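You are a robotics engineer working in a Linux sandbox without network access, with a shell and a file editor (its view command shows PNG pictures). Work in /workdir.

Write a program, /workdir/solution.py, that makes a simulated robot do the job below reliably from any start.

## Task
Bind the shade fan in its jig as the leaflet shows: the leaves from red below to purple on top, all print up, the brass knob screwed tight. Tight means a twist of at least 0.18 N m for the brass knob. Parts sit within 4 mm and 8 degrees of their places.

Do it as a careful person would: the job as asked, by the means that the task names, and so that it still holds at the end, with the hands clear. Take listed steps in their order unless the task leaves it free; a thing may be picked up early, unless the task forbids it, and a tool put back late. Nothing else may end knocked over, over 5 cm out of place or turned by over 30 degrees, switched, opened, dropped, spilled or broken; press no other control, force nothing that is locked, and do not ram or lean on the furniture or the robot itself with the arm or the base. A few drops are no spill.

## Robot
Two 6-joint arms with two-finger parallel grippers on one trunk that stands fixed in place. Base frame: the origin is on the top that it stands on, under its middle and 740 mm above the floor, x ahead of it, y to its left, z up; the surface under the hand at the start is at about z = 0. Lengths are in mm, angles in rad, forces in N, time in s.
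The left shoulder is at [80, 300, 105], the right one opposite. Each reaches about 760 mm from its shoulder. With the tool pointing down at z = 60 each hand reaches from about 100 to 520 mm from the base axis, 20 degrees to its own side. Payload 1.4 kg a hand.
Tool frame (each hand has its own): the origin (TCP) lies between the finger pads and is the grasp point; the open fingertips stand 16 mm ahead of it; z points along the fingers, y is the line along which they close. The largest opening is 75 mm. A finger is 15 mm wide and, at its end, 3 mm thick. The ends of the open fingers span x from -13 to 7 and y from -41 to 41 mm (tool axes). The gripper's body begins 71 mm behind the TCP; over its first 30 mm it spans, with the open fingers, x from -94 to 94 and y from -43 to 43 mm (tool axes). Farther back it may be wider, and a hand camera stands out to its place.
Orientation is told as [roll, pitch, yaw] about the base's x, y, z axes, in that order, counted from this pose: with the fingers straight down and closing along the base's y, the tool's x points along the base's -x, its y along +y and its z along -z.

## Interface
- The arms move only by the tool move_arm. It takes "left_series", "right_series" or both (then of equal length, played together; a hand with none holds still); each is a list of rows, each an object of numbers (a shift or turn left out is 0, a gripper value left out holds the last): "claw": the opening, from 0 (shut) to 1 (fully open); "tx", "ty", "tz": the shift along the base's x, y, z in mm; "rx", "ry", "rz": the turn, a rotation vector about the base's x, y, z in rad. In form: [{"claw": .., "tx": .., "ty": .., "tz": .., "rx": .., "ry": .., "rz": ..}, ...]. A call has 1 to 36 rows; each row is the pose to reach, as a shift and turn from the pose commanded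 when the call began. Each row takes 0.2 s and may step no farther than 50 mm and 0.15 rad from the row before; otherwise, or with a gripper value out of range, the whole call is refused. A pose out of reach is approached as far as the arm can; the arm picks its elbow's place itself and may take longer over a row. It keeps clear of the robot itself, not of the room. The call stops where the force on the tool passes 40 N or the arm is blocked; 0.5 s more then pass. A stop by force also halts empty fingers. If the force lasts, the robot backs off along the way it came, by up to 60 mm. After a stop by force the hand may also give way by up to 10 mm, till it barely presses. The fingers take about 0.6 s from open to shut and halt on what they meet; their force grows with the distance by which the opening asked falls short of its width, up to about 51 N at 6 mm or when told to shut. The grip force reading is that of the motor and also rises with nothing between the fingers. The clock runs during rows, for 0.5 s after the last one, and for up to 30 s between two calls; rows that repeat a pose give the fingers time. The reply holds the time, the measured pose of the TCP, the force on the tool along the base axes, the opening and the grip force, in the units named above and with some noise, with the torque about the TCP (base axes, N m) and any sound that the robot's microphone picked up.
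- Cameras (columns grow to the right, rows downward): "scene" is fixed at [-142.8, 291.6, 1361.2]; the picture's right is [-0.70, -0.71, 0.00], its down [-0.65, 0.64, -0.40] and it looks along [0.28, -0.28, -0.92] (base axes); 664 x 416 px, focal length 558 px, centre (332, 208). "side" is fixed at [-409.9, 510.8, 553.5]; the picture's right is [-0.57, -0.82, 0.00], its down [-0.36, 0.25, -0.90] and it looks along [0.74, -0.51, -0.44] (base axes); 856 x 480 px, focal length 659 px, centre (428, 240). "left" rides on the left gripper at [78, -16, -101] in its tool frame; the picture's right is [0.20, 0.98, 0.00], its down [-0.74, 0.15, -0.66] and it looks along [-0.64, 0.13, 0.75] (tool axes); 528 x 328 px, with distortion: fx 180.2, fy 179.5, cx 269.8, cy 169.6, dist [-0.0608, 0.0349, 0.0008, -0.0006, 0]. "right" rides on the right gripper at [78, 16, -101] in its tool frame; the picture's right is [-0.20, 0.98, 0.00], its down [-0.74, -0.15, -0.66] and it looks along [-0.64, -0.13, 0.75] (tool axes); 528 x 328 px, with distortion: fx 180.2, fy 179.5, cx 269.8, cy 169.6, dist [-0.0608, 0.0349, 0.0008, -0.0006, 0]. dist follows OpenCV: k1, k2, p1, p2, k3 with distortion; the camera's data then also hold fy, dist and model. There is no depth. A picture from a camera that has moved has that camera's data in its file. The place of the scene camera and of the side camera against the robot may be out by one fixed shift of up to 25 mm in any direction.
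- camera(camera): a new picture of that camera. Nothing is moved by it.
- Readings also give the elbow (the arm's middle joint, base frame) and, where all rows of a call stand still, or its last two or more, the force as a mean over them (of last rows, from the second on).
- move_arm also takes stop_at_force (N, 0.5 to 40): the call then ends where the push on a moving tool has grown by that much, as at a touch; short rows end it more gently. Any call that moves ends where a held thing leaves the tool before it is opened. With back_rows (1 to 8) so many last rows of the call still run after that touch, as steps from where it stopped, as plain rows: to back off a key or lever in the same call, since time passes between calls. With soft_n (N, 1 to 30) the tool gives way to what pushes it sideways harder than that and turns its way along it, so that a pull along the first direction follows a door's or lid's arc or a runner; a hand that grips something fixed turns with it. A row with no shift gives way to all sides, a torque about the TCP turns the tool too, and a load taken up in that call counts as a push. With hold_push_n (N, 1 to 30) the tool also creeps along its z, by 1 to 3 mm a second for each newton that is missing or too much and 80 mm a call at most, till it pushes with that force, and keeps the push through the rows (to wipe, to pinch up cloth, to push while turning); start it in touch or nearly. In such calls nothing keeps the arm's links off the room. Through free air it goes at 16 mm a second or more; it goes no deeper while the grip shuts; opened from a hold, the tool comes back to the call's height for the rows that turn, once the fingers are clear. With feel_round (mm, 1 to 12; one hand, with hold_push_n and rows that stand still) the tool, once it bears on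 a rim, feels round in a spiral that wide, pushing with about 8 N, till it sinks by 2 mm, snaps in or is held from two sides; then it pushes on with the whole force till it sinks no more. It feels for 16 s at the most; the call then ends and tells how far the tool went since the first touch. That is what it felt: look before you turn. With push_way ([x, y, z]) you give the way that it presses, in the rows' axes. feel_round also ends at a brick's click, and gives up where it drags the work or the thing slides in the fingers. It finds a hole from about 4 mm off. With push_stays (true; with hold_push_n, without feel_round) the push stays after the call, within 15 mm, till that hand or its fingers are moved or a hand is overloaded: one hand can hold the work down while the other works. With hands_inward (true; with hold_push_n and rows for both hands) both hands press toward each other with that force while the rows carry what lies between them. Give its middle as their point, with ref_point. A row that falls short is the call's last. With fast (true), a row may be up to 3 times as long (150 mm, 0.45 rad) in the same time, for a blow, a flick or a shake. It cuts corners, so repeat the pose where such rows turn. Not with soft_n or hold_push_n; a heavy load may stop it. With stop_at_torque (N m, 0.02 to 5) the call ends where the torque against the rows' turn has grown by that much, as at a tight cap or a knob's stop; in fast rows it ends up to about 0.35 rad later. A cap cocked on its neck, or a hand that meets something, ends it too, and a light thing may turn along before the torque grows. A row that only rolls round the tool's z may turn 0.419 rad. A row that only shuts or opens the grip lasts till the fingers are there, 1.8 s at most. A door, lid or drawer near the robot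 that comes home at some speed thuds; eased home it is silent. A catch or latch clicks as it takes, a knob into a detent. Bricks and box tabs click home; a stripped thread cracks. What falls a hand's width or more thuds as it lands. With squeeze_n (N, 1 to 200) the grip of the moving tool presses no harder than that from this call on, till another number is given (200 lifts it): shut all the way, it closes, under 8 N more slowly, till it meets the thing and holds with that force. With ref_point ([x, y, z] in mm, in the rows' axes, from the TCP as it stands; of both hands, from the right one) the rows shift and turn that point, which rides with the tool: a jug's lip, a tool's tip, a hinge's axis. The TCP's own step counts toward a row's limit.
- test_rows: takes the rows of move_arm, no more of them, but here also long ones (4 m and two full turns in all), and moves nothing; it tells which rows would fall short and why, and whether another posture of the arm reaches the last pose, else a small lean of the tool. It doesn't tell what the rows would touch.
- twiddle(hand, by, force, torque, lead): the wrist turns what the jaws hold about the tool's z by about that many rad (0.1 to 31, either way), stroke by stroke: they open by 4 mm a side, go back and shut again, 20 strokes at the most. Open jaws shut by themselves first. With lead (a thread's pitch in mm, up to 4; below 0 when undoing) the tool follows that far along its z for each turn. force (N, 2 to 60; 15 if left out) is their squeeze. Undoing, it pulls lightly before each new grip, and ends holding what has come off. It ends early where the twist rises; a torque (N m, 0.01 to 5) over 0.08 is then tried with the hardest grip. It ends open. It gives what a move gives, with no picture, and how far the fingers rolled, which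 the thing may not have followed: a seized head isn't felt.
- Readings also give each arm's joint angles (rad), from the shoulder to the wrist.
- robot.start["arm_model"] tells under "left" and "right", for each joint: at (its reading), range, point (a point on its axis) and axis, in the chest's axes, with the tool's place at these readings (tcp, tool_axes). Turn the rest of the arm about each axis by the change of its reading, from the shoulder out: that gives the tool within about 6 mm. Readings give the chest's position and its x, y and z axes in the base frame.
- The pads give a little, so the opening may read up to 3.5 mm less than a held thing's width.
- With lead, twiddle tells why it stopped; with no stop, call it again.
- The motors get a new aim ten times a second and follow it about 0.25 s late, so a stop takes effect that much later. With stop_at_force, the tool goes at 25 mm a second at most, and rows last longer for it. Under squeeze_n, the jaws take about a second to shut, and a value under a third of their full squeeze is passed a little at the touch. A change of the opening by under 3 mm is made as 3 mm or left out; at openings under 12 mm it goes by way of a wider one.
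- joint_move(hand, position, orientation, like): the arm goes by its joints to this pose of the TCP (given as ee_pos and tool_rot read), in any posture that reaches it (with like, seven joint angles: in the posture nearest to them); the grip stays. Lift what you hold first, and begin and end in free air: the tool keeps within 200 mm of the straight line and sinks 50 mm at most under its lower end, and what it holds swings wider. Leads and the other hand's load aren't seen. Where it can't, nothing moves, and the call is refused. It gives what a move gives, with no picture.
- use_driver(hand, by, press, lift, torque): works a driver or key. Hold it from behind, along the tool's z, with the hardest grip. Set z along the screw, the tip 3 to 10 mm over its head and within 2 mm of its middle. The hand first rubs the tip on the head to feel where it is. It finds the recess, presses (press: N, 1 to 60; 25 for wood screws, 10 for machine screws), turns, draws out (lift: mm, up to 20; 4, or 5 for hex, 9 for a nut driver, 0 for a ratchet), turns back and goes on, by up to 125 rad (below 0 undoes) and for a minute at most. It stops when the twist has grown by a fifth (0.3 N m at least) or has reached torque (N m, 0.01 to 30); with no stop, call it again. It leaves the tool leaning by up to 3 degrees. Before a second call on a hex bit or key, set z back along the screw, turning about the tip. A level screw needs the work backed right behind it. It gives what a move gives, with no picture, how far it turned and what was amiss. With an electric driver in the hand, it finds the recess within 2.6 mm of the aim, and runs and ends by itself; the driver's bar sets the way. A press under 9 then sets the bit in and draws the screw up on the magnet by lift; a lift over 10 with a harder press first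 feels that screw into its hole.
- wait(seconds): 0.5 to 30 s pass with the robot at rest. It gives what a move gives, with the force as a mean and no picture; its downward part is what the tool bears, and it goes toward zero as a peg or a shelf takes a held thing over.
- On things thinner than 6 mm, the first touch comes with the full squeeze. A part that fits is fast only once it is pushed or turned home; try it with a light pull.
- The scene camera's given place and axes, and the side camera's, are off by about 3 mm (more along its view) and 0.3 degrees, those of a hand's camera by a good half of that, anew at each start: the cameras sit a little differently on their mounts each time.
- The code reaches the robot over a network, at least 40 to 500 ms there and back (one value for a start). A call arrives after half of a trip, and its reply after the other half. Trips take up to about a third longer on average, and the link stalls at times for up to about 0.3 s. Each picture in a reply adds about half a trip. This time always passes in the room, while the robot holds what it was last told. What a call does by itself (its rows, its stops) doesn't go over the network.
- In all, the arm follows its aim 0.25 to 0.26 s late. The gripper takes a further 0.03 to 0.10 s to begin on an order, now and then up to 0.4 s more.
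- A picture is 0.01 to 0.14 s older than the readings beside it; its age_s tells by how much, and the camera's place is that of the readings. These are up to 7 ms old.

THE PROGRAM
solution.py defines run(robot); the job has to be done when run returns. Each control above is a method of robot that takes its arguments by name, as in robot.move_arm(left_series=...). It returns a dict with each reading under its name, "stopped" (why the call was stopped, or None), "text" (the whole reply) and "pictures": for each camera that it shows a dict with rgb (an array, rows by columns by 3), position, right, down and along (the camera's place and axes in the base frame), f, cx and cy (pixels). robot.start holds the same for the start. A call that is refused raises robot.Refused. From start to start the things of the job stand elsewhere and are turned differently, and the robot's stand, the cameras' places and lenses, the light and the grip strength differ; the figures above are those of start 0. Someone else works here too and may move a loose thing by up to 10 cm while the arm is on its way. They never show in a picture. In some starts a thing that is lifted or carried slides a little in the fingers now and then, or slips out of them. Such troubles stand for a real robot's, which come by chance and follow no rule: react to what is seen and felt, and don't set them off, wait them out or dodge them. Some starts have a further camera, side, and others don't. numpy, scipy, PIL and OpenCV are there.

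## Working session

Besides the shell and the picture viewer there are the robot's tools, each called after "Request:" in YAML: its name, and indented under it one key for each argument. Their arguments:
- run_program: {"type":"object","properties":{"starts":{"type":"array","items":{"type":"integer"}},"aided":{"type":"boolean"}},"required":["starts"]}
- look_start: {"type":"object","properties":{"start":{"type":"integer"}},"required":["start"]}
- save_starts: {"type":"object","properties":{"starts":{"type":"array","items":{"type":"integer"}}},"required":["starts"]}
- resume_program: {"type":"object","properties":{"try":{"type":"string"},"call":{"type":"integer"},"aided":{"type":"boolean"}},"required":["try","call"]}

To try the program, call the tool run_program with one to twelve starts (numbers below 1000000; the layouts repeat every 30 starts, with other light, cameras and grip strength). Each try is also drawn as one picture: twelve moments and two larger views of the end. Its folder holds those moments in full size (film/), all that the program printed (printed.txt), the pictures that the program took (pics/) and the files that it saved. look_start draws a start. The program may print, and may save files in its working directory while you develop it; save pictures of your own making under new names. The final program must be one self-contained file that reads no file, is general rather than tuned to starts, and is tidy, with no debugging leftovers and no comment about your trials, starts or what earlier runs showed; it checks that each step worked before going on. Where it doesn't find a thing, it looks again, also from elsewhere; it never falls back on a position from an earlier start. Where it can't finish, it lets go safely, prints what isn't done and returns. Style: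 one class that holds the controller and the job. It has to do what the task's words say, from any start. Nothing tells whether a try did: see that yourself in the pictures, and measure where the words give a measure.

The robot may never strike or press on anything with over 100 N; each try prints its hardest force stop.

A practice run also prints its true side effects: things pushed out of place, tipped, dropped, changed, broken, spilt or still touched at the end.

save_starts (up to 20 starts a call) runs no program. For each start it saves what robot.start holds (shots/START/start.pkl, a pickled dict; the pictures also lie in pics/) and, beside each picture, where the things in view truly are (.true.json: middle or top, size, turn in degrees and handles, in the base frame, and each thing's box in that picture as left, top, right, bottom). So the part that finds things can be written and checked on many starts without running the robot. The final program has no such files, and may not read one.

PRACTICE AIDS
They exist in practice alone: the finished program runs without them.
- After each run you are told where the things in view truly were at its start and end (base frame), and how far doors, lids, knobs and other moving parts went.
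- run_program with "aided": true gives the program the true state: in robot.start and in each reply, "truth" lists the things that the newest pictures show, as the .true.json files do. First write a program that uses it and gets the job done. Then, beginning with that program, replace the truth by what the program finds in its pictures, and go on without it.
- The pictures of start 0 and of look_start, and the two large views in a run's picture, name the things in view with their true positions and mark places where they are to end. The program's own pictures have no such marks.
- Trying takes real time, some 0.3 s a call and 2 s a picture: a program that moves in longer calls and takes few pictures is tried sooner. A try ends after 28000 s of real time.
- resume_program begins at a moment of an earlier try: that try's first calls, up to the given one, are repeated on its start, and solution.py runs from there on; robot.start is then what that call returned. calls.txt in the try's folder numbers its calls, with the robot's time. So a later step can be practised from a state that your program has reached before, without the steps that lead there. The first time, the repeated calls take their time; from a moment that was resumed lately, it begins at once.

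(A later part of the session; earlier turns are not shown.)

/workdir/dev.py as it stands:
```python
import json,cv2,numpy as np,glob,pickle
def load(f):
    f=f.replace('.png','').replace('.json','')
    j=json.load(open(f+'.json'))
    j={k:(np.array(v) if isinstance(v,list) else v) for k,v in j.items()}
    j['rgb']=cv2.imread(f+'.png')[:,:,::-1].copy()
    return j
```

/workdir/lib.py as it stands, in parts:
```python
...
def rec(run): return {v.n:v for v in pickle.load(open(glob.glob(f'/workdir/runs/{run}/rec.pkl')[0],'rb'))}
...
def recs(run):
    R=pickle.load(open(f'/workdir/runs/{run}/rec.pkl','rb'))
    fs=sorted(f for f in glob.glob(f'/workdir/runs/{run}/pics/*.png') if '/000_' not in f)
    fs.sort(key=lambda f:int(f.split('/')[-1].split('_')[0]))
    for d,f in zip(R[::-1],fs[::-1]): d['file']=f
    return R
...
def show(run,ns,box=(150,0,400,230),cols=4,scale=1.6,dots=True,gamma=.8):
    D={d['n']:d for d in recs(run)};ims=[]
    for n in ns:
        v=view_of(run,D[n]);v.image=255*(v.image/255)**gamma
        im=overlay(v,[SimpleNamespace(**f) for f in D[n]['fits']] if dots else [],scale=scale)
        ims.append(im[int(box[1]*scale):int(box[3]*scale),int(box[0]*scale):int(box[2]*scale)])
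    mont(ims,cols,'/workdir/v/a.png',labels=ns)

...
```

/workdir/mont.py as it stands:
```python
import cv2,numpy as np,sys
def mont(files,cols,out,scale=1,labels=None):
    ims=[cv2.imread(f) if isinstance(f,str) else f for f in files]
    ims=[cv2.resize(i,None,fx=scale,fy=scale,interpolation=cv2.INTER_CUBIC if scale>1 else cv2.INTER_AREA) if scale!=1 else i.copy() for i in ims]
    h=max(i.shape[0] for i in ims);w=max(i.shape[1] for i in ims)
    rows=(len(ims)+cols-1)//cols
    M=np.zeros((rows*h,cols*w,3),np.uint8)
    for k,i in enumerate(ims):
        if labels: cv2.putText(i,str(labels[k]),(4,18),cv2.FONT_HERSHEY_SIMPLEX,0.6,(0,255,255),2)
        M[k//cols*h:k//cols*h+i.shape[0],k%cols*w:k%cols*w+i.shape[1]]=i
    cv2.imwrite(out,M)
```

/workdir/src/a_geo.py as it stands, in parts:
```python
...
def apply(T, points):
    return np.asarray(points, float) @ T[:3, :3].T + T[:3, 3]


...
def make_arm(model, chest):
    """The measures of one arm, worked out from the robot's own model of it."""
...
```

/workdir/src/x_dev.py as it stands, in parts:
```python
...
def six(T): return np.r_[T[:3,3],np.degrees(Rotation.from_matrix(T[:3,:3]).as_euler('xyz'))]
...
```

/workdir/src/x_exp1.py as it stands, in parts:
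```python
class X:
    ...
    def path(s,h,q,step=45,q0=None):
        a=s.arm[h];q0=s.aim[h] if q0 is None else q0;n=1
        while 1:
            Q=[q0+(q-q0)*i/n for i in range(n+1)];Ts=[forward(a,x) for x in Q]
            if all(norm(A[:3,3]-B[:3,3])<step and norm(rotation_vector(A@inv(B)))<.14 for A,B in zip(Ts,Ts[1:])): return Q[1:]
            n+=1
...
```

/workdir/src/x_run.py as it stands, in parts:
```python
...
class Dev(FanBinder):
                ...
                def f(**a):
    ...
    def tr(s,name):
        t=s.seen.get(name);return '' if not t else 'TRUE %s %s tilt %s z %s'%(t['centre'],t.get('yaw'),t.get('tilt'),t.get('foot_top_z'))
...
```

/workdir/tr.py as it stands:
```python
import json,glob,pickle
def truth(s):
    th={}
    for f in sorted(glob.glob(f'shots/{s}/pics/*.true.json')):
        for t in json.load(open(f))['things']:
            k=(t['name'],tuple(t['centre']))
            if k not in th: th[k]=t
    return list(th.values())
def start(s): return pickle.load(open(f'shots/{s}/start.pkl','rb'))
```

```bash
cd /workdir && awk '$1>=434 && $1<=442' runs/025_start3/log.txt | cut -c1-260 | grep -E "fit knob" | head -20; python3 - <<'E'
from lib import *
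D={d['n']:d for d in recs('025_start3')}
print([n for n in D if 430<n<450])
for n in (434,436): print(n,D[n]['truth'].get('knob'),D[n]['truth'].get('jig'))
show('025_start3',[434,436,439,443],box=(100,0,450,260),cols=2,scale=2)
E
```

```text
434 617       fit knob [ 288.  -206.    81.1 -179.     2.   -78.5] d [-0.  -0.  -0.1 -0.  -0.2  0. ] 27 0.85 0.75
434 617       fit knob [ 288.1 -206.1   81.3 -179.2    1.9  -78.5] d [ 0.1 -0.1 -0.3 -0.2 -0.2  0. ] 28 0.85 0.76
436 622       fit knob [ 291.  -206.3   78.3 -179.4    2.8  127.9] d [ 0.1 -0.1  0.1  0.   0.3  0. ] 18 0.69 0.58
436 622       fit knob [ 291.5 -206.9   77.4 -179.1    3.2  127.9] d [-0.6 -0.1  1.   0.3 -0.1 -0. ] 19 0.70 0.60
[432, 434, 436, 440, 443]
434 {'name': 'brass knob', 'centre': [287.0, -204.0, 70.0], 'size': [28.0, 28.0, 13.0], 'yaw': -137.0, 'tilt': 0, 'foot_top_z': [64.0, 77.0]} {'name': 'binding jig', 'centre': [229.0, -180.0, 32.0], 'size': [215.0, 85.0, 64.0], 'yaw': 159.0, 'tilt': 0, 'foot_top_z': [0.0, 64.0]}
436 {'name': 'brass knob', 'centre': [287.0, -204.0, 70.0], 'size': [28.0, 28.0, 13.0], 'yaw': 70.0, 'tilt': 1, 'foot_top_z': [63.0, 77.0]} {'name': 'binding jig', 'centre': [229.0, -180.0, 32.0], 'size': [215.0, 85.0, 64.0], 'yaw': 159.0, 'tilt': 0, 'foot_top_z': [0.0, 64.0]}Traceback (most recent call last):
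  File "<stdin>", line 5, in <module>
  File "/workdir/lib.py", line 29, in show
    v=view_of(run,D[n]);v.image=255*(v.image/255)**gamma
                  ~^^^
KeyError: 439
```

View /workdir/v/a.png

```text
The path /workdir/v/a.png does not exist. Please provide a valid path.
```

```bash
cd /workdir && python3 - <<'E'
from lib import *
show('025_start3',[434,436,440,443],box=(100,0,450,260),cols=2,scale=2)
E
```

```text
(no output)
```

View /workdir/v/a.png

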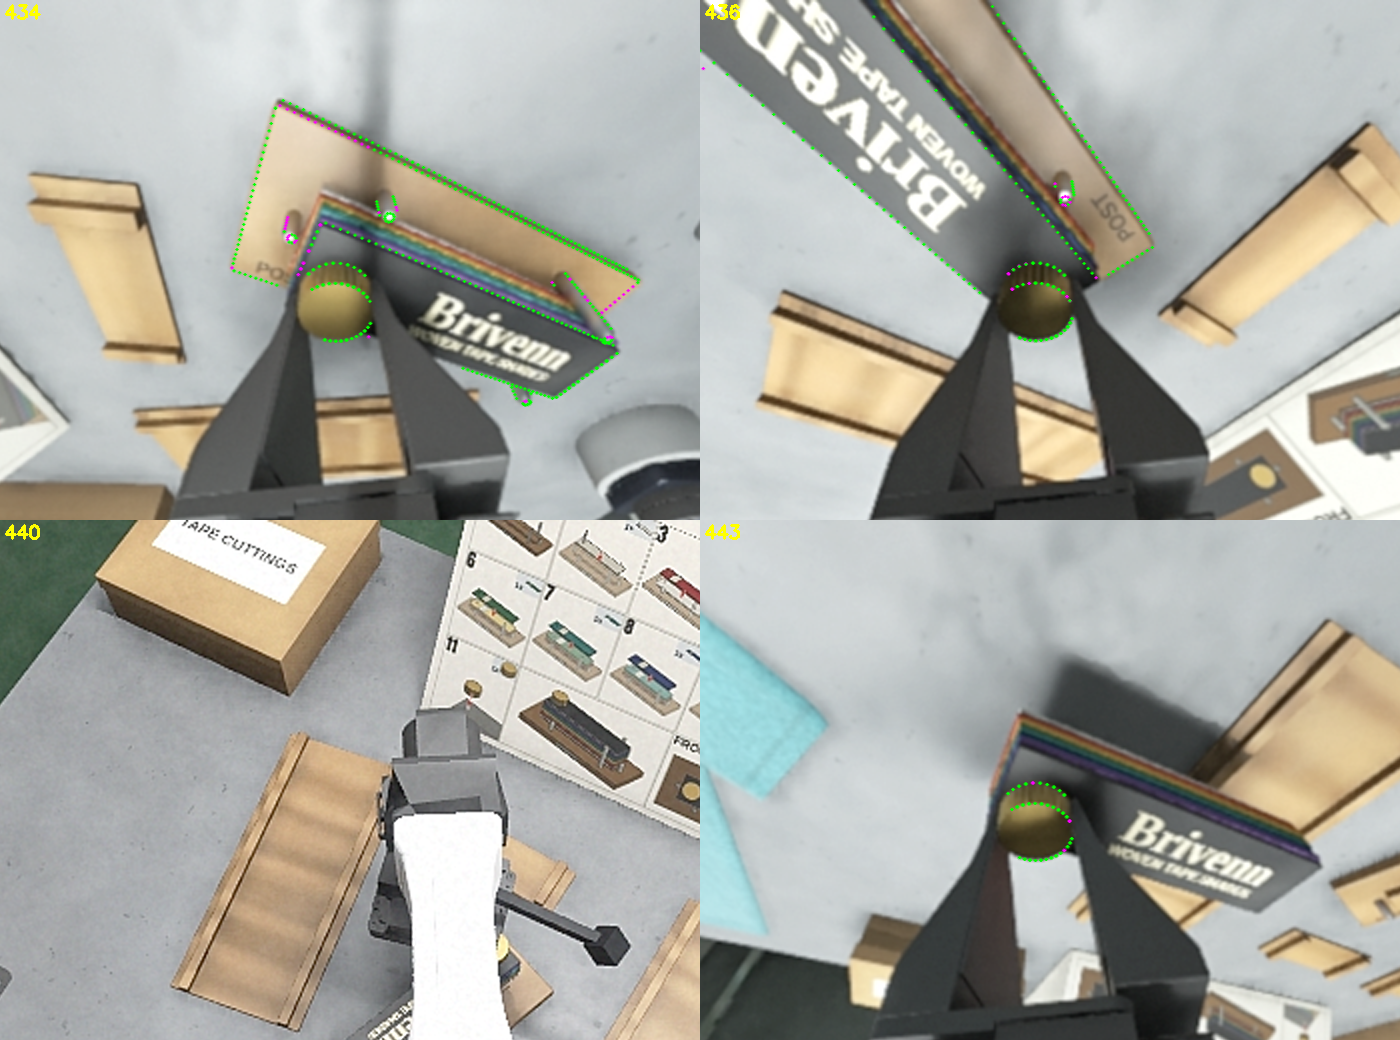

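```bash
cd /workdir && grep -lE "slid off|not on the post|does not go onto" runs/*/log.txt; grep -hE "TROUBLE" runs/02[15]*/log.txt | sed -E 's/^[0-9]+ [0-9]+ //' | cut -c1-170 | sort | uniq -c | sort -rn | head -40; cat > t39.py <<'E'
from lib import *
import re,sys
for run in sorted(sum([[os.path.basename(p) for p in glob.glob(f'runs/{a}*')] for a in sys.argv[1:]],[])):
    try: D={d['n']:d for d in pickle.load(open(f'runs/{run}/rec.pkl','rb'))}
    except Exception: continue
    L=open(f'runs/{run}/log.txt').read().split('\n');post=None;G=[]
    for l in L:
        if '  post [' in l: post=np.array(l.split('[')[1].split(']')[0].split(),float)
        if 'THREADED knob' in l:
            n=int(l.split()[0]);d=D[min(k for k in D if k>n)]
            K=[f for f in d['fits'] if f['name']=='knob'];J=[f for f in d['fits'] if f['name']=='jig']
            if not K or not J: continue
            k=max(K,key=lambda f:f['score']);j=J[-1]['pose']
            c=apply(inv(j),(k['pose']@inv(d['held']))[:3,3])-post
            s=apply(inv(j),d['pose'][:3,3])-post;s=s[:2]/s[2]
            print(run,'post',post[:2],'off',c,'%.1f'%norm(c[:2]),'along ray',c[:2]-(c[2]+2.5)*s,'true',d['truth']['knob']['centre'][2])
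        if ' KNOB ' in l:
            d=D[int(l.split()[0])];k=[f for f in d['fits'] if f['name']=='knob'][-1];j=[f for f in d['fits'] if f['name']=='jig'][-1]['pose']
            G.append((norm((apply(inv(j),k['pose'][:3,3])-post)[:2]),k['share']))
    if G: G=np.array(G);print('     gaps: first',G[:3].round(2).tolist(),'max off %.1f min share %.2f'%(G[:,0].max(),G[:,1].min()),len(G))
E
python3 t39.py 021 025
```

```text
runs/016_start0/log.txt
runs/016_start7/log.txt
runs/018_start15/log.txt
runs/018_start3/log.txt
runs/021_start1/log.txt
runs/021_start26/log.txt
runs/021_start6/log.txt
runs/025_start3/log.txt
     22 TROUBLE recover RuntimeError('the back cover lies askew in the fingers')
     11 TROUBLE knob RuntimeError('the knob is not where it was') @ ['take', 'take', 'refind']
      5 TROUBLE back cover RuntimeError('the back cover is not where it was') @ ['take', 'take', 'refind']
      4 TROUBLE knob RuntimeError('the knob is not on the post') @ ['screw_knob', 'knob_gap', 'knob_gap']
      3 TROUBLE teal RuntimeError('the teal cannot be taken like this') @ ['take', 'take']
      3 TROUBLE red RuntimeError('the red does not lie right') @ ['check_plate', 'check_plate']
      3 TROUBLE recover RuntimeError('the knob lies askew in the fingers')
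      3 TROUBLE knob RuntimeError('the knob cannot be taken like this') @ ['take', 'take']
      3 TROUBLE knob RuntimeError('the fingers missed the knob') @ ['take', 'take']
      3 TROUBLE back cover RuntimeError('the fingers missed the back cover') @ ['take', 'take']
      3 TROUBLE back cover RuntimeError('the back cover lies askew in the fingers') @ ['put_down', 'put_down', 'find_load']
      2 TROUBLE knob RuntimeError('the knob is out of reach') @ ['plan', 'plan']
      2 TROUBLE knob RuntimeError('the knob does not go onto the post') @ ['start_knob', 'thread', 'thread']
      2 TROUBLE knob RuntimeError('the jig is not where it was') @ ['survey', 'survey', 'survey_stroke', 'survey_stroke', 'refind']
      2 TROUBLE knob RuntimeError('the jig is not where it was') @ ['screw_knob', 'survey_stroke', 'survey_stroke', 'refind']
      2 TROUBLE knob RuntimeError('the arm stopped: out of reach') @ ['take', 'take', 'poise', 'move', 'play']
      2 TROUBLE back cover RuntimeError('the back cover does not lie right') @ ['check_plate', 'check_plate']
      1 TROUBLE yellow RuntimeError('the yellow has shifted too far in the fingers') @ ['lay_plate', 'thread', 'thread', 'touch', 'touch', 'align', 'check_reach']
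      1 TROUBLE teal RuntimeError('the arm stopped: out of reach') @ ['take', 'take', 'poise', 'move', 'move', 'play']
      1 TROUBLE teal RuntimeError('the arm stopped: out of reach') @ ['take', 'take', 'dip', 'dip', 'move', 'move', 'play']
      1 TROUBLE red RuntimeError('the red has shifted too far in the fingers') @ ['lay_plate', 'thread', 'thread', 'touch', 'touch', 'align', 'check_reach']
      1 TROUBLE red RuntimeError('the red cannot be taken like this') @ ['take', 'take']
      1 TROUBLE red RuntimeError('the arm stopped: stopped in row 6 (right hand): the held thing left the tool; the commanded pose is now the measured one') @ ['lay_plate', 'move
      1 TROUBLE red RuntimeError('the arm stopped: stopped in row 5 (right hand): the held thing left the tool; the commanded pose is now the measured one') @ ['take', 'take', 'r
      1 TROUBLE red RuntimeError('the arm stopped: stopped in row 4 (right hand): the held thing left the tool; the commanded pose is now the measured one') @ ['take', 'take', 'r
      1 TROUBLE knob RuntimeError('the knob lies askew in the fingers') @ ['take', 'take', 'find_load']
      1 TROUBLE knob RuntimeError('the knob has slid off the post') @ ['start_knob']
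      1 TROUBLE knob RuntimeError('the arm stopped: stopped in row 6 (left hand): the held thing left the tool; the commanded pose is now the measured one') @ ['take', 'take', 'r
      1 TROUBLE knob RuntimeError('the arm stopped: stopped in row 3 (right hand): the held thing left the tool; the commanded pose is now the measured one') @ ['take', 'take', '
      1 TROUBLE knob RuntimeError('the arm stopped: stopped in row 3 (right hand): the held thing left the tool; the commanded pose is now the measured one') @ ['screw_knob', 'ti
      1 TROUBLE knob RuntimeError('the arm stopped: stopped in row 3 (right hand): the force on the tool passed its limit at 49 N (the readings are from after the stop); the comm
      1 TROUBLE knob RuntimeError('the arm stopped: out of reach') @ ['take', 'take', 'dip', 'dip', 'move', 'play']
      1 TROUBLE knob RuntimeError('the arm stopped: out of reach') @ ['screw_knob', 'survey_stroke', 'survey_stroke', 'go', 'move', 'play']
      1 TROUBLE knob RuntimeError('the arm stopped: out of reach') @ ['screw_knob', 'move', 'play']
      1 TROUBLE green RuntimeError('the green cannot be taken like this') @ ['take', 'take']
      1 TROUBLE front cover RuntimeError('the front cover does not lie right') @ ['check_plate', 'check_plate']
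      1 TROUBLE front cover RuntimeError('the front cover does not go onto the post') @ ['lay_plate', 'thread', 'thread']
      1 TROUBLE front cover RuntimeError('the arm stopped: stopped in row 6 (left hand): the held thing left the tool; the commanded pose is now the measured one') @ ['take', 'ta
      1 TROUBLE back cover RuntimeError('the back cover has shifted too far in the fingers') @ ['seat_cover', 'check_reach']
021_start1 post [-64.1  -1.1] off [-0.9  0.8 -2.4] 1.2 along ray [-0.9  0.8] true 70.0
     gaps: first [[0.84, 0.86], [0.91, 0.88], [1.87, 0.89]] max off 2.0 min share 0.86 16
021_start10 post [-64.8   0. ] off [-0.6  0.4 -3.4] 0.7 along ray [-1.  -0.1] true 70.0
     gaps: first [[0.46, 0.91], [2.23, 0.84], [2.58, 0.87]] max off 3.3 min share 0.37 16
021_start12 post [-63.   -0.9] off [-1.   1.3 -2.3] 1.6 along ray [-1.   1.4] true 70.0
     gaps: first [[1.34, 0.64], [0.86, 0.66], [1.39, 0.72]] max off 1.4 min share 0.50 16
021_start13 post [-63.    0.3] off [-0.2  2.4 -4.5] 2.4 along ray [0.4 1.4] true 70.0
     gaps: first [[0.18, 0.73], [2.26, 0.75], [1.7, 0.7]] max off 2.3 min share 0.65 16
021_start15 post [-64.7   0.3] off [-1.  -0.3 -2.9] 1.0 along ray [-1.1 -0.3] true 70.0
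     gaps: first [[1.04, 0.88], [0.16, 0.73], [0.43, 0.73]] max off 1.1 min share 0.58 40
021_start18 post [-64.9  -0.3] off [-0.5 -1.  -1.1] 1.1 along ray [-0.9 -0.7] true 71.0
     gaps: first [[1.03, 0.81], [2.02, 0.83], [2.09, 0.79]] max off 2.1 min share 0.29 18
021_start2 post [-64.4  -0.9] off [ 0.2 -2.2 -1.2] 2.2 along ray [-0.  -1.5] true 70.0
     gaps: first [[0.87, 0.82], [1.05, 0.85], [0.77, 0.81]] max off 1.0 min share 0.79 16
021_start26 post [-64.1  -1.2] off [-0.9  0.2 -3.3] 0.9 along ray [-1.1  0.1] true 74.0
     gaps: first [[1.12, 0.65], [0.71, 0.59], [0.86, 0.64]] max off 2.0 min share 0.51 18
025_start11 post [-62.9  -0.7] off [-0.7  0.1 -5.3] 0.7 along ray [-2.1 -1.4] true 70.0
     gaps: first [[0.95, 0.87], [1.02, 0.87], [2.01, 0.82]] max off 2.3 min share 0.71 17
025_start14 post [-65.2   1.3] off [ 0.9  1.3 -1.1] 1.6 along ray [0.2 0.8] true 70.0
     gaps: first [[0.22, 0.86], [0.7, 0.85], [0.41, 0.84]] max off 1.0 min share 0.78 17
025_start16 post [-63.9  -0.8] off [-0.7  0.1 -7.3] 0.7 along ray [2.2 1.5] true 70.0
     gaps: first [[0.13, 0.88], [0.86, 0.81], [0.68, 0.82]] max off 1.5 min share 0.80 18
025_start17 post [-63.5  -0.9] off [ 0.1 -1.9 -2.3] 1.9 along ray [ 0.1 -1.8] true 70.0
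     gaps: first [[0.4, 0.87], [0.64, 0.84], [0.84, 0.85]] max off 1.1 min share 0.84 17
025_start19 post [-63.2   1.1] off [ 0.7 -3.5  0.4] 3.6 along ray [-0.4 -1.6] true 70.0
     gaps: first [[0.78, 0.83], [1.43, 0.75], [1.44, 0.72]] max off 1.7 min share 0.71 17
025_start20 post [-65.1  -0.8] off [ 1.3  0.3 -2. ] 1.3 along ray [1.1 0.3] true 70.0
     gaps: first [[0.7, 0.91], [0.93, 0.82], [0.73, 0.8]] max off 1.4 min share 0.79 19
025_start21 post [-64.9  -0.9] off [-0.5  0.9 -1.6] 1.0 along ray [-0.4  1. ] true 70.0
     gaps: first [[1.77, 0.74], [0.44, 0.75], [0.54, 0.69]] max off 2.4 min share 0.27 18
025_start22 post [-62.4  -1. ] off [-1.2  0.6 -3.4] 1.3 along ray [-1.7  0.2] true 70.0
     gaps: first [[0.29, 0.84], [0.69, 0.87], [0.63, 0.87]] max off 1.3 min share 0.68 17
025_start23 post [-63.6  -0.7] off [ 1.4 -1.4 -0.4] 2.0 along ray [ 0.3 -0.5] true 70.0
     gaps: first [[0.84, 0.83], [0.12, 0.84], [0.35, 0.83]] max off 1.9 min share 0.80 20
025_start3 post [-62.7   0.4] off [ 2.5 -2.   0.1] 3.2 along ray [ 0.9 -0.7] true 70.0
025_start6 post [-62.8   0.5] off [-1.8 -0.2 -1.9] 1.8 along ray [-1.5  0.1] true 70.0
     gaps: first [[0.33, 0.83], [0.83, 0.85], [0.48, 0.85]] max off 1.4 min share 0.77 17
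025_start8 post [-64.1   0.1] off [-0.6  0.2 -2.2] 0.6 along ray [-0.4  0.4] true 70.0
     gaps: first [[0.92, 0.86], [0.63, 0.89], [0.46, 0.87]] max off 1.3 min share 0.80 15
```

```bash
cd /workdir && awk '$1>=50 && $1<=68' runs/024_start8/log.txt | grep -v "  fit" | cut -c1-200; python3 - <<'E'
from lib import *
np.set_printoptions(precision=3)
for d in recs('024_start8'):
    if 50<d['n']<70: print(d['n'],d['hand'],d['q'][d['hand']],d['opening'])
import tr
s=tr.start(8);a=make_arm(s['arm_model']['left'],np.array(s['chest position']));print(a.range.T)
E
for r in runs/025_*; do echo $r $(grep OFF $r/log.txt | grep -vE "dip|back_off|turn_knob|lay_plate|put_down', 'go|screw_knob" | wc -l); done; grep -H OFF runs/025_*/log.txt | grep -E "settle|travel" | sed 's/runs.025_start//;s/.log.txt//' | awk '{print}' | cut -c1-120 | python3 -c "
import sys,re
for l in sys.stdin:
    v=[abs(float(x)) for x in re.search(r'\[(.*?)\]',l)[1].split()]
    if max(v)>40: print(l.rstrip())
" | head -70
```

```text
55 91   post [-64.5   0.4  67. ]
57 96    OFF [ -3. -20.  11. -55.  11.  -7.]  ['take', 'take', 'travel']
58 96    OFF [  4.  -0.   2. -50.   3.  -2.]  ['take', 'take', 'travel']
62 99    OFF [ -2.  22. -32.  65. -22.   2.]  ['take', 'take', 'go']
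64 102    OFF [  4.  23. -13.  55.  -7.  11.] settle ['take', 'take', 'poise']
65 104   DIP 7 [-3.0, -1.0, 2.2]
67 107    OFF [ -1.   3.  -3. -65.  -3.   2.]  ['take', 'take', 'rise']
68 107 TOOK red 41.30 [ 4.1  0.5 -0.3 -2.1  2.5  0.3]
51 right [ 0.44  -0.084  1.843  1.272  1.442 -1.079] 74.5
53 right [ 0.707  0.096  1.784  1.115  1.501 -0.829] 74.5
55 right [ 0.464 -0.077  2.042  1.061  1.466 -1.065] 74.5
59 right [ 0.719  0.784  0.677  1.393  1.428 -0.609] 74.5
63 right [ 0.747  0.824  0.883  1.328  1.456 -0.564] 60.5
68 right [ 0.75   0.747  0.74   1.407  1.487 -0.553] 41.3
[[-2.583 -1.536  0.035 -1.536  0.035 -2.059]
 [ 3.019  2.059  3.054  1.536  3.107  2.059]]
runs/025_start11 18
runs/025_start14 3
runs/025_start16 5
runs/025_start17 7
runs/025_start19 8
runs/025_start20 10
runs/025_start21 7
runs/025_start22 4
runs/025_start23 7
runs/025_start3 11
runs/025_start6 8
runs/025_start8 14
11:56 131    OFF [  4.  36. -45.  22. -12.   3.]  ['locate', 'hover', 'travel']
11:61 135    OFF [ -6. -41.  38.  -7.  10.   5.]  ['survey', 'survey', 'travel']
23:67 135    OFF [ -3.  10. -44.  27.   6.   4.]  ['take', 'take', 'travel']
3:747 1034    OFF [-19. -31.  56. -29. -10. -27.]  ['put_down', 'put_down', 'travel']
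6:245 503    OFF [ -1.  31. -51.  28.  -4. -12.]  ['take', 'travel', 'rise']
8:246 333    OFF [  3.  26. -20.  44.   4.   3.] settle ['take', 'take', 'poise']
```

```bash
cd /workdir && grep OFF runs/025_start8/log.txt | grep -vE "dip|back_off|turn_knob|lay_plate|put_down', 'go|screw_knob" | cut -c1-110; python3 - <<'E'
from lib import *
np.set_printoptions(precision=3)
for r in sorted(glob.glob('runs/025_*')):
    R=pickle.load(open(r+'/rec.pkl','rb'))
    for h in('left','right'):
        q=np.array([d['q'][h] for d in R if d['hand']==h])
        if len(q): print(r[-7:],h,len(q),np.sort(q[:,3])[::-1][:6])
E
```

```text
48 93    OFF [ 29.  10.   3. -11.  14.  28.]  ['put_down', 'put_down', 'travel']
55 104    OFF [ 11. -28.  34. -26.   0.  14.]  ['locate', 'hover', 'travel']
65 111    OFF [  2.  15. -33.  17.  -2.   1.]  ['survey', 'survey', 'go']
107 168    OFF [ -3. -11.  27. -19.  -5.  -5.]  ['take', 'take', 'travel']
116 179    OFF [ -2.  40. -50. -28.  -1.  -5.]  ['take', 'take', 'rise']
239 326    OFF [ -2. -14.  13. -38.  -4.  -5.]  ['take', 'take', 'travel']
240 327    OFF [ -0.  -4.   6. -38.  -0.   4.]  ['take', 'take', 'travel']
244 330    OFF [ -4.  31. -40.  52.   6.  -6.]  ['take', 'take', 'go']
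246 333    OFF [  3.  26. -20.  44.   4.   3.] settle ['take', 'take', 'poise']
249 338    OFF [ -3.  11. -30. -39.   1.  -2.]  ['take', 'take', 'rise']
511 673    OFF [  4.  -4. -10. -28.   5.  -5.]  ['take', 'take', 'travel']
515 677    OFF [ -6.  27. -27.  21.  -7.  -4.]  ['take', 'take', 'go']
562 738    OFF [  1.  28. -14.  13.  -5.  -6.]  ['survey_stroke', 'travel', 'rise']
565 741    OFF [ -4.   5. -27.  25.  -4.  -1.]  ['survey_stroke', 'survey_stroke', 'go']
start11 left 156 [1.482 1.478 1.473 1.459 1.452 1.452]
start11 right 138 [1.471 1.47  1.463 1.447 1.419 1.417]
start14 left 23 [1.477 1.477 1.473 1.473 1.471 1.47 ]
start14 right 178 [1.496 1.484 1.48  1.48  1.468 1.457]
start16 left 15 [1.456 1.438 1.424 1.393 1.389 1.382]
start16 right 169 [1.48  1.478 1.473 1.473 1.464 1.461]
start17 left 35 [1.456 1.426 1.393 1.37  1.365 1.363]
start17 right 176 [1.491 1.485 1.484 1.478 1.475 1.47 ]
start19 left 5 [1.485 1.447 1.377 1.363 1.356]
start19 right 249 [1.489 1.482 1.482 1.48  1.48  1.477]
start20 left 38 [1.482 1.475 1.473 1.468 1.464 1.459]
start20 right 249 [1.484 1.48  1.48  1.477 1.475 1.473]
start21 left 226 [1.497 1.487 1.487 1.485 1.484 1.482]
start21 right 2 [1.375 1.372]
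start22 left 13 [1.452 1.061 0.984 0.785 0.78  0.777]
start22 right 159 [1.503 1.484 1.47  1.463 1.461 1.459]
start23 left 5 [1.461 1.45  1.426 1.361 1.353]
start23 right 281 [1.48  1.473 1.473 1.466 1.464 1.459]
_start3 left 12 [1.457 1.45  1.443 1.436 1.436 1.428]
_start3 right 305 [1.496 1.484 1.482 1.473 1.473 1.468]
_start6 left 60 [1.477 1.468 1.431 1.412 1.403 1.4  ]
_start6 right 141 [1.487 1.482 1.482 1.48  1.477 1.477]
_start8 left 2 [1.405 1.372]
_start8 right 217 [1.463 1.463 1.459 1.459 1.457 1.456]
```

```bash
cd /workdir && grep -rh "joints allow" runs/*/printed.txt runs/*/log.txt o1.txt o2.txt 2>/dev/null | cut -c1-400 | head -5; grep -n "joints allow" -r src old --include=*.py | head -3; grep -h "TEXT" runs/025_*/log.txt | sed -E 's/^[0-9]+ [0-9]+ //' | cut -c1-200 | sort | uniq -c | sort -rn | head
```

```text
right joints allow a turn about the tool's z of: [2.094, -2.094]
dict_keys(['stopped', 'text', 'clock', 'left_ee_pos', 'left_tool_rot', 'left_ft_force', 'left_moment', 'left_grip_width', 'left_finger_force', 'left_joint angles', 'left_elbow', 'right_ee_pos', 'right_tool_rot', 'right_ft_force', 'right_moment', 'right_grip_width', 'right_finger_force', 'right_joint angles', 'right_elbow', 'right hand out of reach, approached as far as the arm can', "right joints 
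1 0 TEXT move_arm ["left joints allow a turn about the tool's z of: [2.094, -2.094]"]
2 5 TEXT move_arm ["right joints allow a turn about the tool's z of: [2.094, -2.094]"]
5 10 TEXT move_arm ["left joints allow a turn about the tool's z of: [2.094, -2.094]"]
src/x_run.py:29:                        x=[l for l in r['text'].split('\n') if not l.startswith(('left_','right_','chest','clock','taken','stopped')) and 'joints allow' not in l]
old/src021/x_run.py:29:                        x=[l for l in r['text'].split('\n') if not l.startswith(('left_','right_','chest','clock','taken','stopped')) and 'joints allow' not in l]
old/src021b/x_run.py:29:                        x=[l for l in r['text'].split('\n') if not l.startswith(('left_','right_','chest','clock','taken','stopped')) and 'joints allow' not in l]
      1 TEXT move_arm ["right hand out of reach, approached as far as the arm can: row 5 (row 5: the arm would meet the robot's body; short by 3.0 mm and 0.017 rad)"]
      1 TEXT move_arm ["left hand out of reach, approached as far as the arm can: row 3 (row 3: the arm would meet the robot's body; short by 4.0 mm and 0.017 rad)"]
```

```bash
cd /workdir && awk '/BEGIN teal/{f=1} /BEGIN blue/{f=0} f' runs/025_start20/log.txt | grep -E "LOCATED|PLAN|TOOK|PUT|TROUBLE|THREADED|CHECK" | cut -c1-190 | head -70; cat runs/025_start20/printed.txt | tail -3 | cut -c1-300; grep -E "PUT|TROUBLE" runs/025_start20/log.txt | tail -8 | cut -c1-160
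```

```text
279 437 LOCATED teal left [153.7 128.2  12.9  -1.2   1.9 -90. ] TRUE [152.0, 124.0, 16.0] -88.0 tilt 0 z [14.0, 18.0]
280 437 PLAN teal left [-18.4   0.   10.9 180.  -10.  180. ] False
291 450 TOOK teal 41.20 [ 1.6  1.7 -1.1 -0.4 -0.4  0.3]
301 463 PUT teal [ 120. -160.    0.    0.    0.  -15.]
305 474 LOCATED teal right [ 114.9 -158.7    3.2    2.2    2.1  -10.5] TRUE [119.0, -164.0, 2.0] -13.0 tilt 0 z [0.0, 4.0]
321 483 PLAN teal right [ 20.   0.  11. 180.   0. 180.] False
332 499 TOOK teal 41.00 [ 0.1  0.1 -5.6  0.9  0.5  0.5]
340 509 PUT teal [ 115.3 -160.9    1.     0.5    0.6  -10.4]
343 514 LOCATED teal right [ 119.7 -155.     0.8   -0.4    0.2   -9.8] TRUE [120.0, -161.0, 2.0] -13.0 tilt 0 z [0.0, 4.0]
356 525 PLAN teal left [ 20.   0.  11. 180.   0. 180.] False
367 545 TOOK teal 40.90 [-2.3  1.7 -7.6 -0.4 -0.3 -0.6]
375 555 PUT teal [ 125.5 -156.6    2.4    0.6    0.8  -14.4]
380 573 LOCATED teal right [ 119.9 -153.7    1.1    0.2    0.6   -9.7] TRUE [120.0, -161.0, 2.0] -13.0 tilt 0 z [0.0, 4.0]
388 586 PLAN teal right [ 17.7   0.   10.7 180.   15.  180. ] False
399 603 TOOK teal 40.90 [-1.8 -0.1 -6.8  0.1  0.3  0.2]
407 613 PUT teal [ 115.7 -158.7    0.2   -0.4    0.6  -10. ]
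410 614 LOCATED teal right [ 118.2 -154.6    0.1    1.2    1.6  -10.5] TRUE [122.0, -160.0, 2.0] -13.0 tilt 0 z [0.0, 4.0]
465 626 PLAN teal left [ 17.7   0.   10.7 180.   15.  180. ] False
476 650 TOOK teal 40.90 [-3.6  1.6 -8.3 -0.1 -0.  -0. ]
484 660 PUT teal [ 129.4 -155.4    2.1    1.     0.6  -14.5]
489 677 LOCATED teal right [ 122.2 -156.     0.8   -0.4    0.4   -9.8] TRUE [122.0, -161.0, 2.0] -13.0 tilt 0 z [0.0, 4.0]
494 689 PLAN teal right [ 20.   0.  11. 180.   0. 180.] False
505 704 TOOK teal 40.90 [-0.3  0.  -5.3  0.8  1.  -0.3]
513 714 PUT teal [ 118.9 -158.7    1.5    1.5    0.8  -10.4]
516 720 LOCATED teal right [ 123.7 -151.2    0.9    0.8    0.4  -10.3] TRUE [124.0, -159.0, 2.0] -13.0 tilt 0 z [0.0, 4.0]
519 722 PLAN teal right [-20.   0.  11. 180.   0. 180.] True
530 734 TROUBLE teal RuntimeError('the teal cannot be taken like this') @ ['take', 'take']
536 741 LOCATED jig right [ 300.1 -139.2    0.2   -0.9   -1.8   84.9] TRUE [300.0, -142.0, 32.0] 82.0 tilt 0 z [0.0, 64.0]
541 756 LOCATED teal left [ 128.  -154.     1.2    0.9    0.9  -15.3] TRUE [124.0, -159.0, 2.0] -13.0 tilt 0 z [0.0, 4.0]
543 759 PLAN teal left [-19.2   0.   11.  180.   -5.  180. ] False
554 774 TOOK teal 40.90 [-0.9  1.7 -8.3  0.1 -0.3 -0.1]
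562 784 PUT teal [ 129.5 -155.6    2.1    0.5    0.9  -14.9]
566 796 LOCATED teal right [ 119.4 -152.9    2.9    2.     2.2  -10.5] TRUE [124.0, -160.0, 2.0] -13.0 tilt 0 z [0.0, 4.0]
569 798 PLAN teal right [ 31.6  -0.   10.9 180.   10.   -0. ] False
580 817 TOOK teal 41.20 [-0.  -0.4 -6.   0.2  0.2  1.8]
588 827 PUT teal [ 121.9 -154.    -0.5    1.5    0.3  -10.2]
591 833 LOCATED teal right [ 119.8 -151.5    2.7    3.9    2.   -10.4] TRUE [124.0, -157.0, 2.0] -13.0 tilt 0 z [0.0, 4.0]
599 836 PLAN teal right [-19.2   0.   11.  180.   -5.  180. ] True
614 856 TROUBLE teal RuntimeError('the arm stopped: out of reach') @ ['take', 'take', 'dip', 'dip', 'move', 'move', 'play']
621 863 LOCATED jig right [ 300.  -138.5   -1.3   -0.9   -0.1   84.5] TRUE [300.0, -142.0, 32.0] 82.0 tilt 0 z [0.0, 64.0]
626 880 LOCATED teal left [ 127.6 -151.3    0.6    1.     0.8  -15. ] TRUE [124.0, -157.0, 2.0] -13.0 tilt 0 z [0.0, 4.0]
638 896 PLAN teal left [  2.   0.  11. 180.   0.  -0.] False
646 912 TROUBLE teal RuntimeError('the arm stopped: out of reach') @ ['take', 'take', 'poise', 'move', 'move', 'play']
655 936 LOCATED jig right [ 299.7 -138.8    1.9   -0.5   -0.8   85.2] TRUE [300.0, -142.0, 32.0] 82.0 tilt 0 z [0.0, 64.0]
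658 939 LOCATED teal right [ 123.1 -151.7    0.9    0.1    0.2   -9.9] TRUE [124.0, -157.0, 2.0] -13.0 tilt 0 z [0.0, 4.0]
666 941 PLAN teal right [  4.3  -0.   10.7 180.   15.   -0. ] False
677 955 TOOK teal 40.90 [ 3.7 -0.3 -7.7  0.2 -0.1  0. ]
685 965 PUT teal [ 123.  -149.     0.5    1.3    0.8  -10.1]
688 970 LOCATED teal right [ 123.7 -148.9    0.6    0.7    1.6   -9.7] TRUE [125.0, -153.0, 2.0] -13.0 tilt 0 z [0.0, 4.0]
695 972 PLAN teal right [-21.6   0.   10.9 180.   10.  180. ] True
706 986 TROUBLE teal RuntimeError('the teal cannot be taken like this') @ ['take', 'take']
712 993 LOCATED jig right [ 299.6 -139.7    0.8   -0.6   -0.8   84.7] TRUE [300.0, -142.0, 32.0] 82.0 tilt 0 z [0.0, 64.0]
717 1009 LOCATED teal left [ 128.6 -148.7    1.2    0.7    1.1  -14.6] TRUE [125.0, -153.0, 2.0] -13.0 tilt 0 z [0.0, 4.0]
730 1021 PLAN teal right [-25.   0.  11. 180.   0.  -0.] False
742 1045 TOOK teal 40.90 [ 0.9 -0.6 -4.7 -0.8  0.1 -0.4]
750 1054 PUT teal [ 124.  -145.6    0.5    0.4    1.    -9.7]
753 1055 LOCATED teal right [ 126.4 -143.5    1.1    1.5    0.5   -9.7] TRUE [127.0, -152.0, 2.0] -13.0 tilt 0 z [0.0, 4.0]
756 1057 PLAN teal right [-23.8   0.   10.2 180.   25.  180. ] True
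767 1072 TROUBLE teal RuntimeError('the teal cannot be taken like this') @ ['take', 'take']
773 1079 LOCATED jig right [ 298.7 -136.     1.7   -0.6   -1.    84.6] TRUE [300.0, -142.0, 32.0] 82.0 tilt 0 z [0.0, 64.0]
777 1090 LOCATED teal left [ 129.  -146.1    2.5   -0.9    1.9  -14.2] TRUE [127.0, -152.0, 2.0] -13.0 tilt 0 z [0.0, 4.0]
781 1098 PLAN teal right [-19.2   0.   11.  180.   -5.  180. ] True
799 1124 TOOK teal 41.00 [ 0.2  0.1 -5.2  1.   1.2 -0.4]
809 1137 THREADED teal 10
814 1142 CHECK teal [-1.2 -0.4 41.6  0.6 -0.   0.2] TRUE [300.0, -144.0, 44.0] 82.0 tilt 0 z [42.0, 46.0]
layers 9 wall 3001 cpu 79 ['put red', 'put green', 'put teal', 'put teal', 'put teal', 'put teal', 'put teal'] 18
588 827 PUT teal [ 121.9 -154.    -0.5    1.5    0.3  -10.2]
614 856 TROUBLE teal RuntimeError('the arm stopped: out of reach') @ ['take', 'take', 'dip', 'dip', 'move', 'move', 'play']
646 912 TROUBLE teal RuntimeError('the arm stopped: out of reach') @ ['take', 'take', 'poise', 'move', 'move', 'play']
685 965 PUT teal [ 123.  -149.     0.5    1.3    0.8  -10.1]
706 986 TROUBLE teal RuntimeError('the teal cannot be taken like this') @ ['take', 'take']
750 1054 PUT teal [ 124.  -145.6    0.5    0.4    1.    -9.7]
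767 1072 TROUBLE teal RuntimeError('the teal cannot be taken like this') @ ['take', 'take']
915 1293 PUT front cover [ 140. -120.    0.    0.    0.   15.]
```

```bash
cd /workdir && awk '/BEGIN red/{f=1} /BEGIN orange/{f=0} f' runs/025_start19/log.txt | grep -E "LOCATED|PLAN|TOOK|PUT|TROUBLE|THREADED|CHECK|TOUCH" | cut -c1-230 | head -70; awk '/BEGIN orange/{f=1} f' runs/025_start19/log.txt | grep -E "TROUBLE|CHECK" | cut -c1-200
```

```text
47 93 LOCATED red left [ 352.2   73.8   11.7    3.3   -1.9 -103.1] TRUE [354.0, 87.0, 16.0] -99.0 tilt 0 z [14.0, 18.0]
50 105 PLAN red right [  2.8  -0.   11.  180.    5.   -0. ] True
60 120 TROUBLE red RuntimeError('the red cannot be taken like this') @ ['take', 'take']
66 126 LOCATED jig right [ 208.5 -165.8    0.7   -0.8   -1.5 -172.6] TRUE [211.0, -166.0, 32.0] -173.0 tilt 0 z [0.0, 64.0]
70 139 LOCATED red left [ 351.3   73.3   13.1   -0.2   -1.2 -103.1] TRUE [354.0, 87.0, 16.0] -99.0 tilt 0 z [14.0, 18.0]
73 151 PLAN red right [  3.6  -0.   10.9 180.   10.   -0. ] True
91 177 TOOK red 41.10 [-0.4  0.1 -0.3 -0.2  0.8  0.1]
101 190   TOUCH [-1.1 -0.2] [-0.4  0.2 -7.8] 73.64 73.30
101 190 THREADED red 10
102 193 TROUBLE red RuntimeError('the arm stopped: stopped in row 6 (right hand): the held thing left the tool; the commanded pose is now the measured one') @ ['lay_plate', 'move', 'move', 'play']
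108 201 LOCATED jig right [ 207.2 -164.3   -0.3   -1.1   -1.6 -172.1] TRUE [211.0, -166.0, 32.0] -173.0 tilt 0 z [0.0, 64.0]
111 206 LOCATED red right [ 208.6 -166.2   24.3   -1.9   -0.2 -171.4] TRUE [211.0, -166.0, 28.0] -173.0 tilt 0 z [26.0, 30.0]
113 206 PLAN red right [  2.   0.  11. 180.   0.  -0.] True
129 225 TOOK red 41.50 [ 1.8  0.   1.4  0.2  0.5 -0.7]
141 238   TOUCH [-0.2  0.1] [ 0.6  0.4 -7.7] 71.76 71.70
141 238 THREADED red 12
150 246 CHECK red [ 2.1 -0.1 30.   0.1 -3.9  0.5] TRUE [209.0, -166.0, 34.0] -173.0 tilt 4 z [26.0, 42.0]
150 246 TROUBLE red RuntimeError('the red does not lie right') @ ['check_plate', 'check_plate']
156 250 LOCATED jig right [ 208.6 -164.8    0.8   -0.5   -1.3 -172.2] TRUE [211.0, -166.0, 32.0] -173.0 tilt 0 z [0.0, 64.0]
159 255 LOCATED red right [ 205.2 -164.7   30.1   -0.1   -4.4 -172.2] TRUE [209.0, -166.0, 34.0] -173.0 tilt 4 z [26.0, 42.0]
161 255 PLAN red right [  0.4   0.   10.9 180.  -10.   -0. ] True
176 277 TROUBLE red RuntimeError('the arm stopped: stopped in row 5 (right hand): the held thing left the tool; the commanded pose is now the measured one') @ ['take', 'take', 'rise', 'move', 'move', 'play']
182 282 LOCATED jig right [ 208.7 -164.6    0.5   -0.9   -1.2 -172.2] TRUE [211.0, -166.0, 32.0] -173.0 tilt 0 z [0.0, 64.0]
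185 287 LOCATED red right [ 204.3 -166.9   30.7   -2.3   -5.  -171.9] TRUE [207.0, -166.0, 34.0] -173.0 tilt 4 z [26.0, 42.0]
188 290 PLAN red right [  0.4   0.   10.9 180.  -10.   -0. ] True
203 308 TROUBLE red RuntimeError('the arm stopped: stopped in row 4 (right hand): the held thing left the tool; the commanded pose is now the measured one') @ ['take', 'take', 'rise', 'move', 'move', 'play']
209 318 LOCATED jig right [ 207.3 -164.6   -1.5   -1.4   -1.1 -172. ] TRUE [211.0, -166.0, 32.0] -173.0 tilt 0 z [0.0, 64.0]
212 325 LOCATED red right [ 203.5 -167.8   30.5   -2.6   -5.  -172.2] TRUE [205.0, -167.0, 34.0] -173.0 tilt 4 z [26.0, 42.0]
215 328 PLAN red right [  2.8  -0.   11.  180.    5.   -0. ] True
231 345 TOOK red 41.50 [ 1.3  0.2  2.3  0.3  0.4 -0.2]
243 358   TOUCH [-0.  -0.4] [ 1.1  0.3 -8. ] 69.88 69.70
243 358 THREADED red 12
252 366 CHECK red [ 2.8 -0.4 29.6  0.5 -4.3 -0.4] TRUE [207.0, -166.0, 34.0] -174.0 tilt 4 z [26.0, 42.0]
252 366 TROUBLE red RuntimeError('the red does not lie right') @ ['check_plate', 'check_plate']
258 371 LOCATED jig right [ 208.5 -165.2    0.6   -0.5   -1.4 -172.4] TRUE [211.0, -166.0, 32.0] -173.0 tilt 0 z [0.0, 64.0]
261 374 LOCATED red right [ 204.2 -164.7   30.3   -0.2   -5.1 -172.8] TRUE [207.0, -166.0, 34.0] -174.0 tilt 4 z [26.0, 42.0]
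264 376 PLAN red right [  2.8  -0.   11.  180.    5.   -0. ] True
280 393 TOOK red 41.50 [0.6 0.3 0.2 0.1 0.  0.4]
292 406   TOUCH [-1.4  0.1] [-0.3  0.6 -8.3] 71.83 71.60
292 406 THREADED red 12
301 414 CHECK red [ 2.2  0.4 29.5  0.5 -4.2  0.2] TRUE [208.0, -167.0, 34.0] -173.0 tilt 4 z [26.0, 42.0]
301 414 TROUBLE red RuntimeError('the red does not lie right') @ ['check_plate', 'check_plate']
307 422 LOCATED jig right [ 206.7 -164.4   -1.3   -1.4   -1.5 -172. ] TRUE [211.0, -166.0, 32.0] -173.0 tilt 0 z [0.0, 64.0]
310 426 LOCATED red right [ 207.6 -165.8   30.    -0.5   -5.7 -172.3] TRUE [208.0, -167.0, 34.0] -173.0 tilt 4 z [26.0, 42.0]
313 428 PLAN red right [  0.4   0.   10.9 180.  -10.   -0. ] True
329 445 TOOK red 41.50 [ 1.2  0.1 -0.3  0.1 -0.6 -0.2]
345 463   TOUCH [-1.1  0.5] [ 0.4  1.  -8.5] 73.29 73.90
345 463 THREADED red 16
350 469 CHECK red [ 0.7  0.3 24.3 -0.1  0.3  0.3] TRUE [210.0, -166.0, 28.0] -173.0 tilt 0 z [26.0, 30.0]
391 520 CHECK orange [ 0.2  0.9 28.3 -0.2  0.2 -0.1] TRUE [210.0, -167.0, 32.0] -173.0 tilt 0 z [30.0, 34.0]
454 595 CHECK yellow [ 1.1  1.3 32.9 -0.6  0.2 -0.3] TRUE [210.0, -167.0, 36.0] -174.0 tilt 0 z [34.0, 38.0]
496 660 CHECK green [ 1.5  0.7 36.6 -0.4  0.  -0.6] TRUE [209.0, -167.0, 40.0] -174.0 tilt 0 z [38.0, 42.0]
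540 729 CHECK teal [ 1.2  0.5 40.4 -0.5  0.1 -0.1] TRUE [209.0, -167.0, 44.0] -173.0 tilt 0 z [42.0, 46.0]
579 772 CHECK blue [ 1.6  1.1 44.2 -0.5  0.3 -0.4] TRUE [209.0, -167.0, 48.0] -174.0 tilt 0 z [46.0, 50.0]
618 818 CHECK purple [ 0.7  1.1 48.2 -0.4  0.2 -0.2] TRUE [210.0, -167.0, 52.0] -173.0 tilt 0 z [50.0, 54.0]
658 875 CHECK front cover [ 2.1  0.5 51.6 -1.2  0.6 -0.2] TRUE [209.0, -166.0, 55.0] -174.0 tilt 0 z [53.0, 58.0]
```

```bash
cd /workdir && cat > t40.py <<'E'
from lib import *
import sys
for run in sorted(sum([[os.path.basename(p) for p in glob.glob(f'runs/{a}*')] for a in sys.argv[1:]],[])):
    try: R=pickle.load(open(f'runs/{run}/rec.pkl','rb'))
    except Exception: continue
    L=open(f'runs/{run}/log.txt').read().split('\n')
    took={}
    for l in L:
        if ' TOOK ' in l: 
            w=l.split(' TOOK ')[1];name=w[:min(i for i,c in enumerate(w) if c.isdigit())].strip();took.setdefault(name,int(l.split()[0]))
    last={};out=[]
    for d in R:
        for k,t in d['truth'].items():
            c=np.array(t['centre'])
            if k in last and 'rest' not in k and (k not in took or d['n']<took[k]) and norm(c-last[k][1])>6: out.append((k,last[k][0],d['n'],(c-last[k][1]).astype(int).tolist()))
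            last[k]=(d['n'],c)
    # slides in the fingers
    sl=[];prev=None
    for d in R:
        if d['load'] and prev is not None and prev['load']==d['load'] and d['hand']==prev['hand']:
            e=six(inv(d['held'])@prev['held'])
            if norm(e[:3])>5 or norm(e[3:])>7: sl.append((d['load'],prev['n'],e.round().astype(int).tolist()))
        if d['hand']!='scene': prev=d
    print(run,out[:4],'|',sl[:3],len(sl))
E
python3 t40.py 016 018 021 025 | cut -c1-330
```

```text
016_start0 [] | [] 0
016_start15 [] | [] 0
016_start29 [] | [] 0
016_start5 [] | [] 0
016_start7 [('green', 66, 71, [-6, -1, 0]), ('teal', 66, 71, [-6, -2, 0]), ('front cover', 66, 71, [-6, -2, 0])] | [] 0
016_start9 [] | [] 0
018_start1 [] | [('back cover', 39, [-12, 0, 1, 0, -1, 0])] 1
018_start15 [] | [('front cover', 471, [-2, 2, 6, 0, 5, -1]), ('front cover', 483, [-4, 2, 7, -2, 4, 0]), ('front cover', 495, [1, -1, -1, -1, -11, 3])] 3
018_start2 [] | [('back cover', 28, [10, -4, -3, 3, -2, 0]), ('back cover', 30, [15, -3, -7, 4, -2, -4]), ('back cover', 32, [-8, 3, 4, -1, 0, 1])] 7
018_start3 [('jig', 2886, 2889, [-1, 6, 0])] | [('back cover', 38, [9, -3, -5, 2, 8, -3]), ('back cover', 40, [-10, 3, 4, -3, 1, 2]), ('knob', 1007, [8, 1, 0, 0, -29, 0])] 10
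018_start4 [] | [('back cover', 39, [-2, 0, 0, 0, 10, 2]), ('back cover', 41, [-5, 2, -1, -1, 13, 6]), ('back cover', 43, [2, 1, 3, 1, 14, 1])] 3
018_start6 [] | [] 0
021_start1 [('front cover', 432, 443, [-6, 3, 0])] | [] 0
021_start10 [('back cover', 22, 31, [27, 6, -8])] | [('teal', 430, [-3, 1, 6, -1, 18, 0])] 1
021_start12 [] | [] 0
021_start13 [] | [] 0
021_start15 [] | [('front cover', 495, [1, 1, 5, 0, -1, 0]), ('front cover', 567, [0, -1, -5, 1, 1, 0]), ('front cover', 573, [-3, 2, 5, 0, 2, -1])] 3
021_start18 [] | [] 0
021_start2 [('front cover', 264, 269, [7, 0, 0])] | [('knob', 963, [-4, -1, -3, 0, 9, 0])] 1
021_start26 [] | [('front cover', 410, [-6, 0, 0, 0, 0, -2])] 1
021_start3 [] | [('back cover', 22, [-6, -3, -3, 0, 1, 1])] 1
021_start6 [('knob', 457, 467, [-13, -11, 0])] | [] 0
025_start11 [] | [] 0
025_start14 [] | [] 0
025_start16 [] | [('teal', 315, [5, -1, -2, 0, 1, 0])] 1
025_start17 [] | [('blue', 355, [0, 0, 6, 0, -2, 0])] 1
025_start19 [] | [('green', 483, [0, 0, 6, 1, -1, 0])] 1
025_start20 [] | [] 0
025_start21 [] | [] 0
025_start22 [] | [] 0
025_start23 [] | [] 0
025_start3 [] | [('back cover', 55, [-4, -1, -5, 1, -1, 0]), ('knob', 496, [2, 0, 0, 0, -11, 0])] 2
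025_start6 [('back cover', 21, 30, [3, 21, 0])] | [('back cover', 58, [0, 0, 0, 0, 9, -2])] 1
025_start8 [] | [('back cover', 39, [0, 0, -1, 0, 8, -1]), ('back cover', 41, [-1, 0, 0, -1, 9, -3]), ('back cover', 43, [-2, 0, 2, -2, 13, -4])] 5
```

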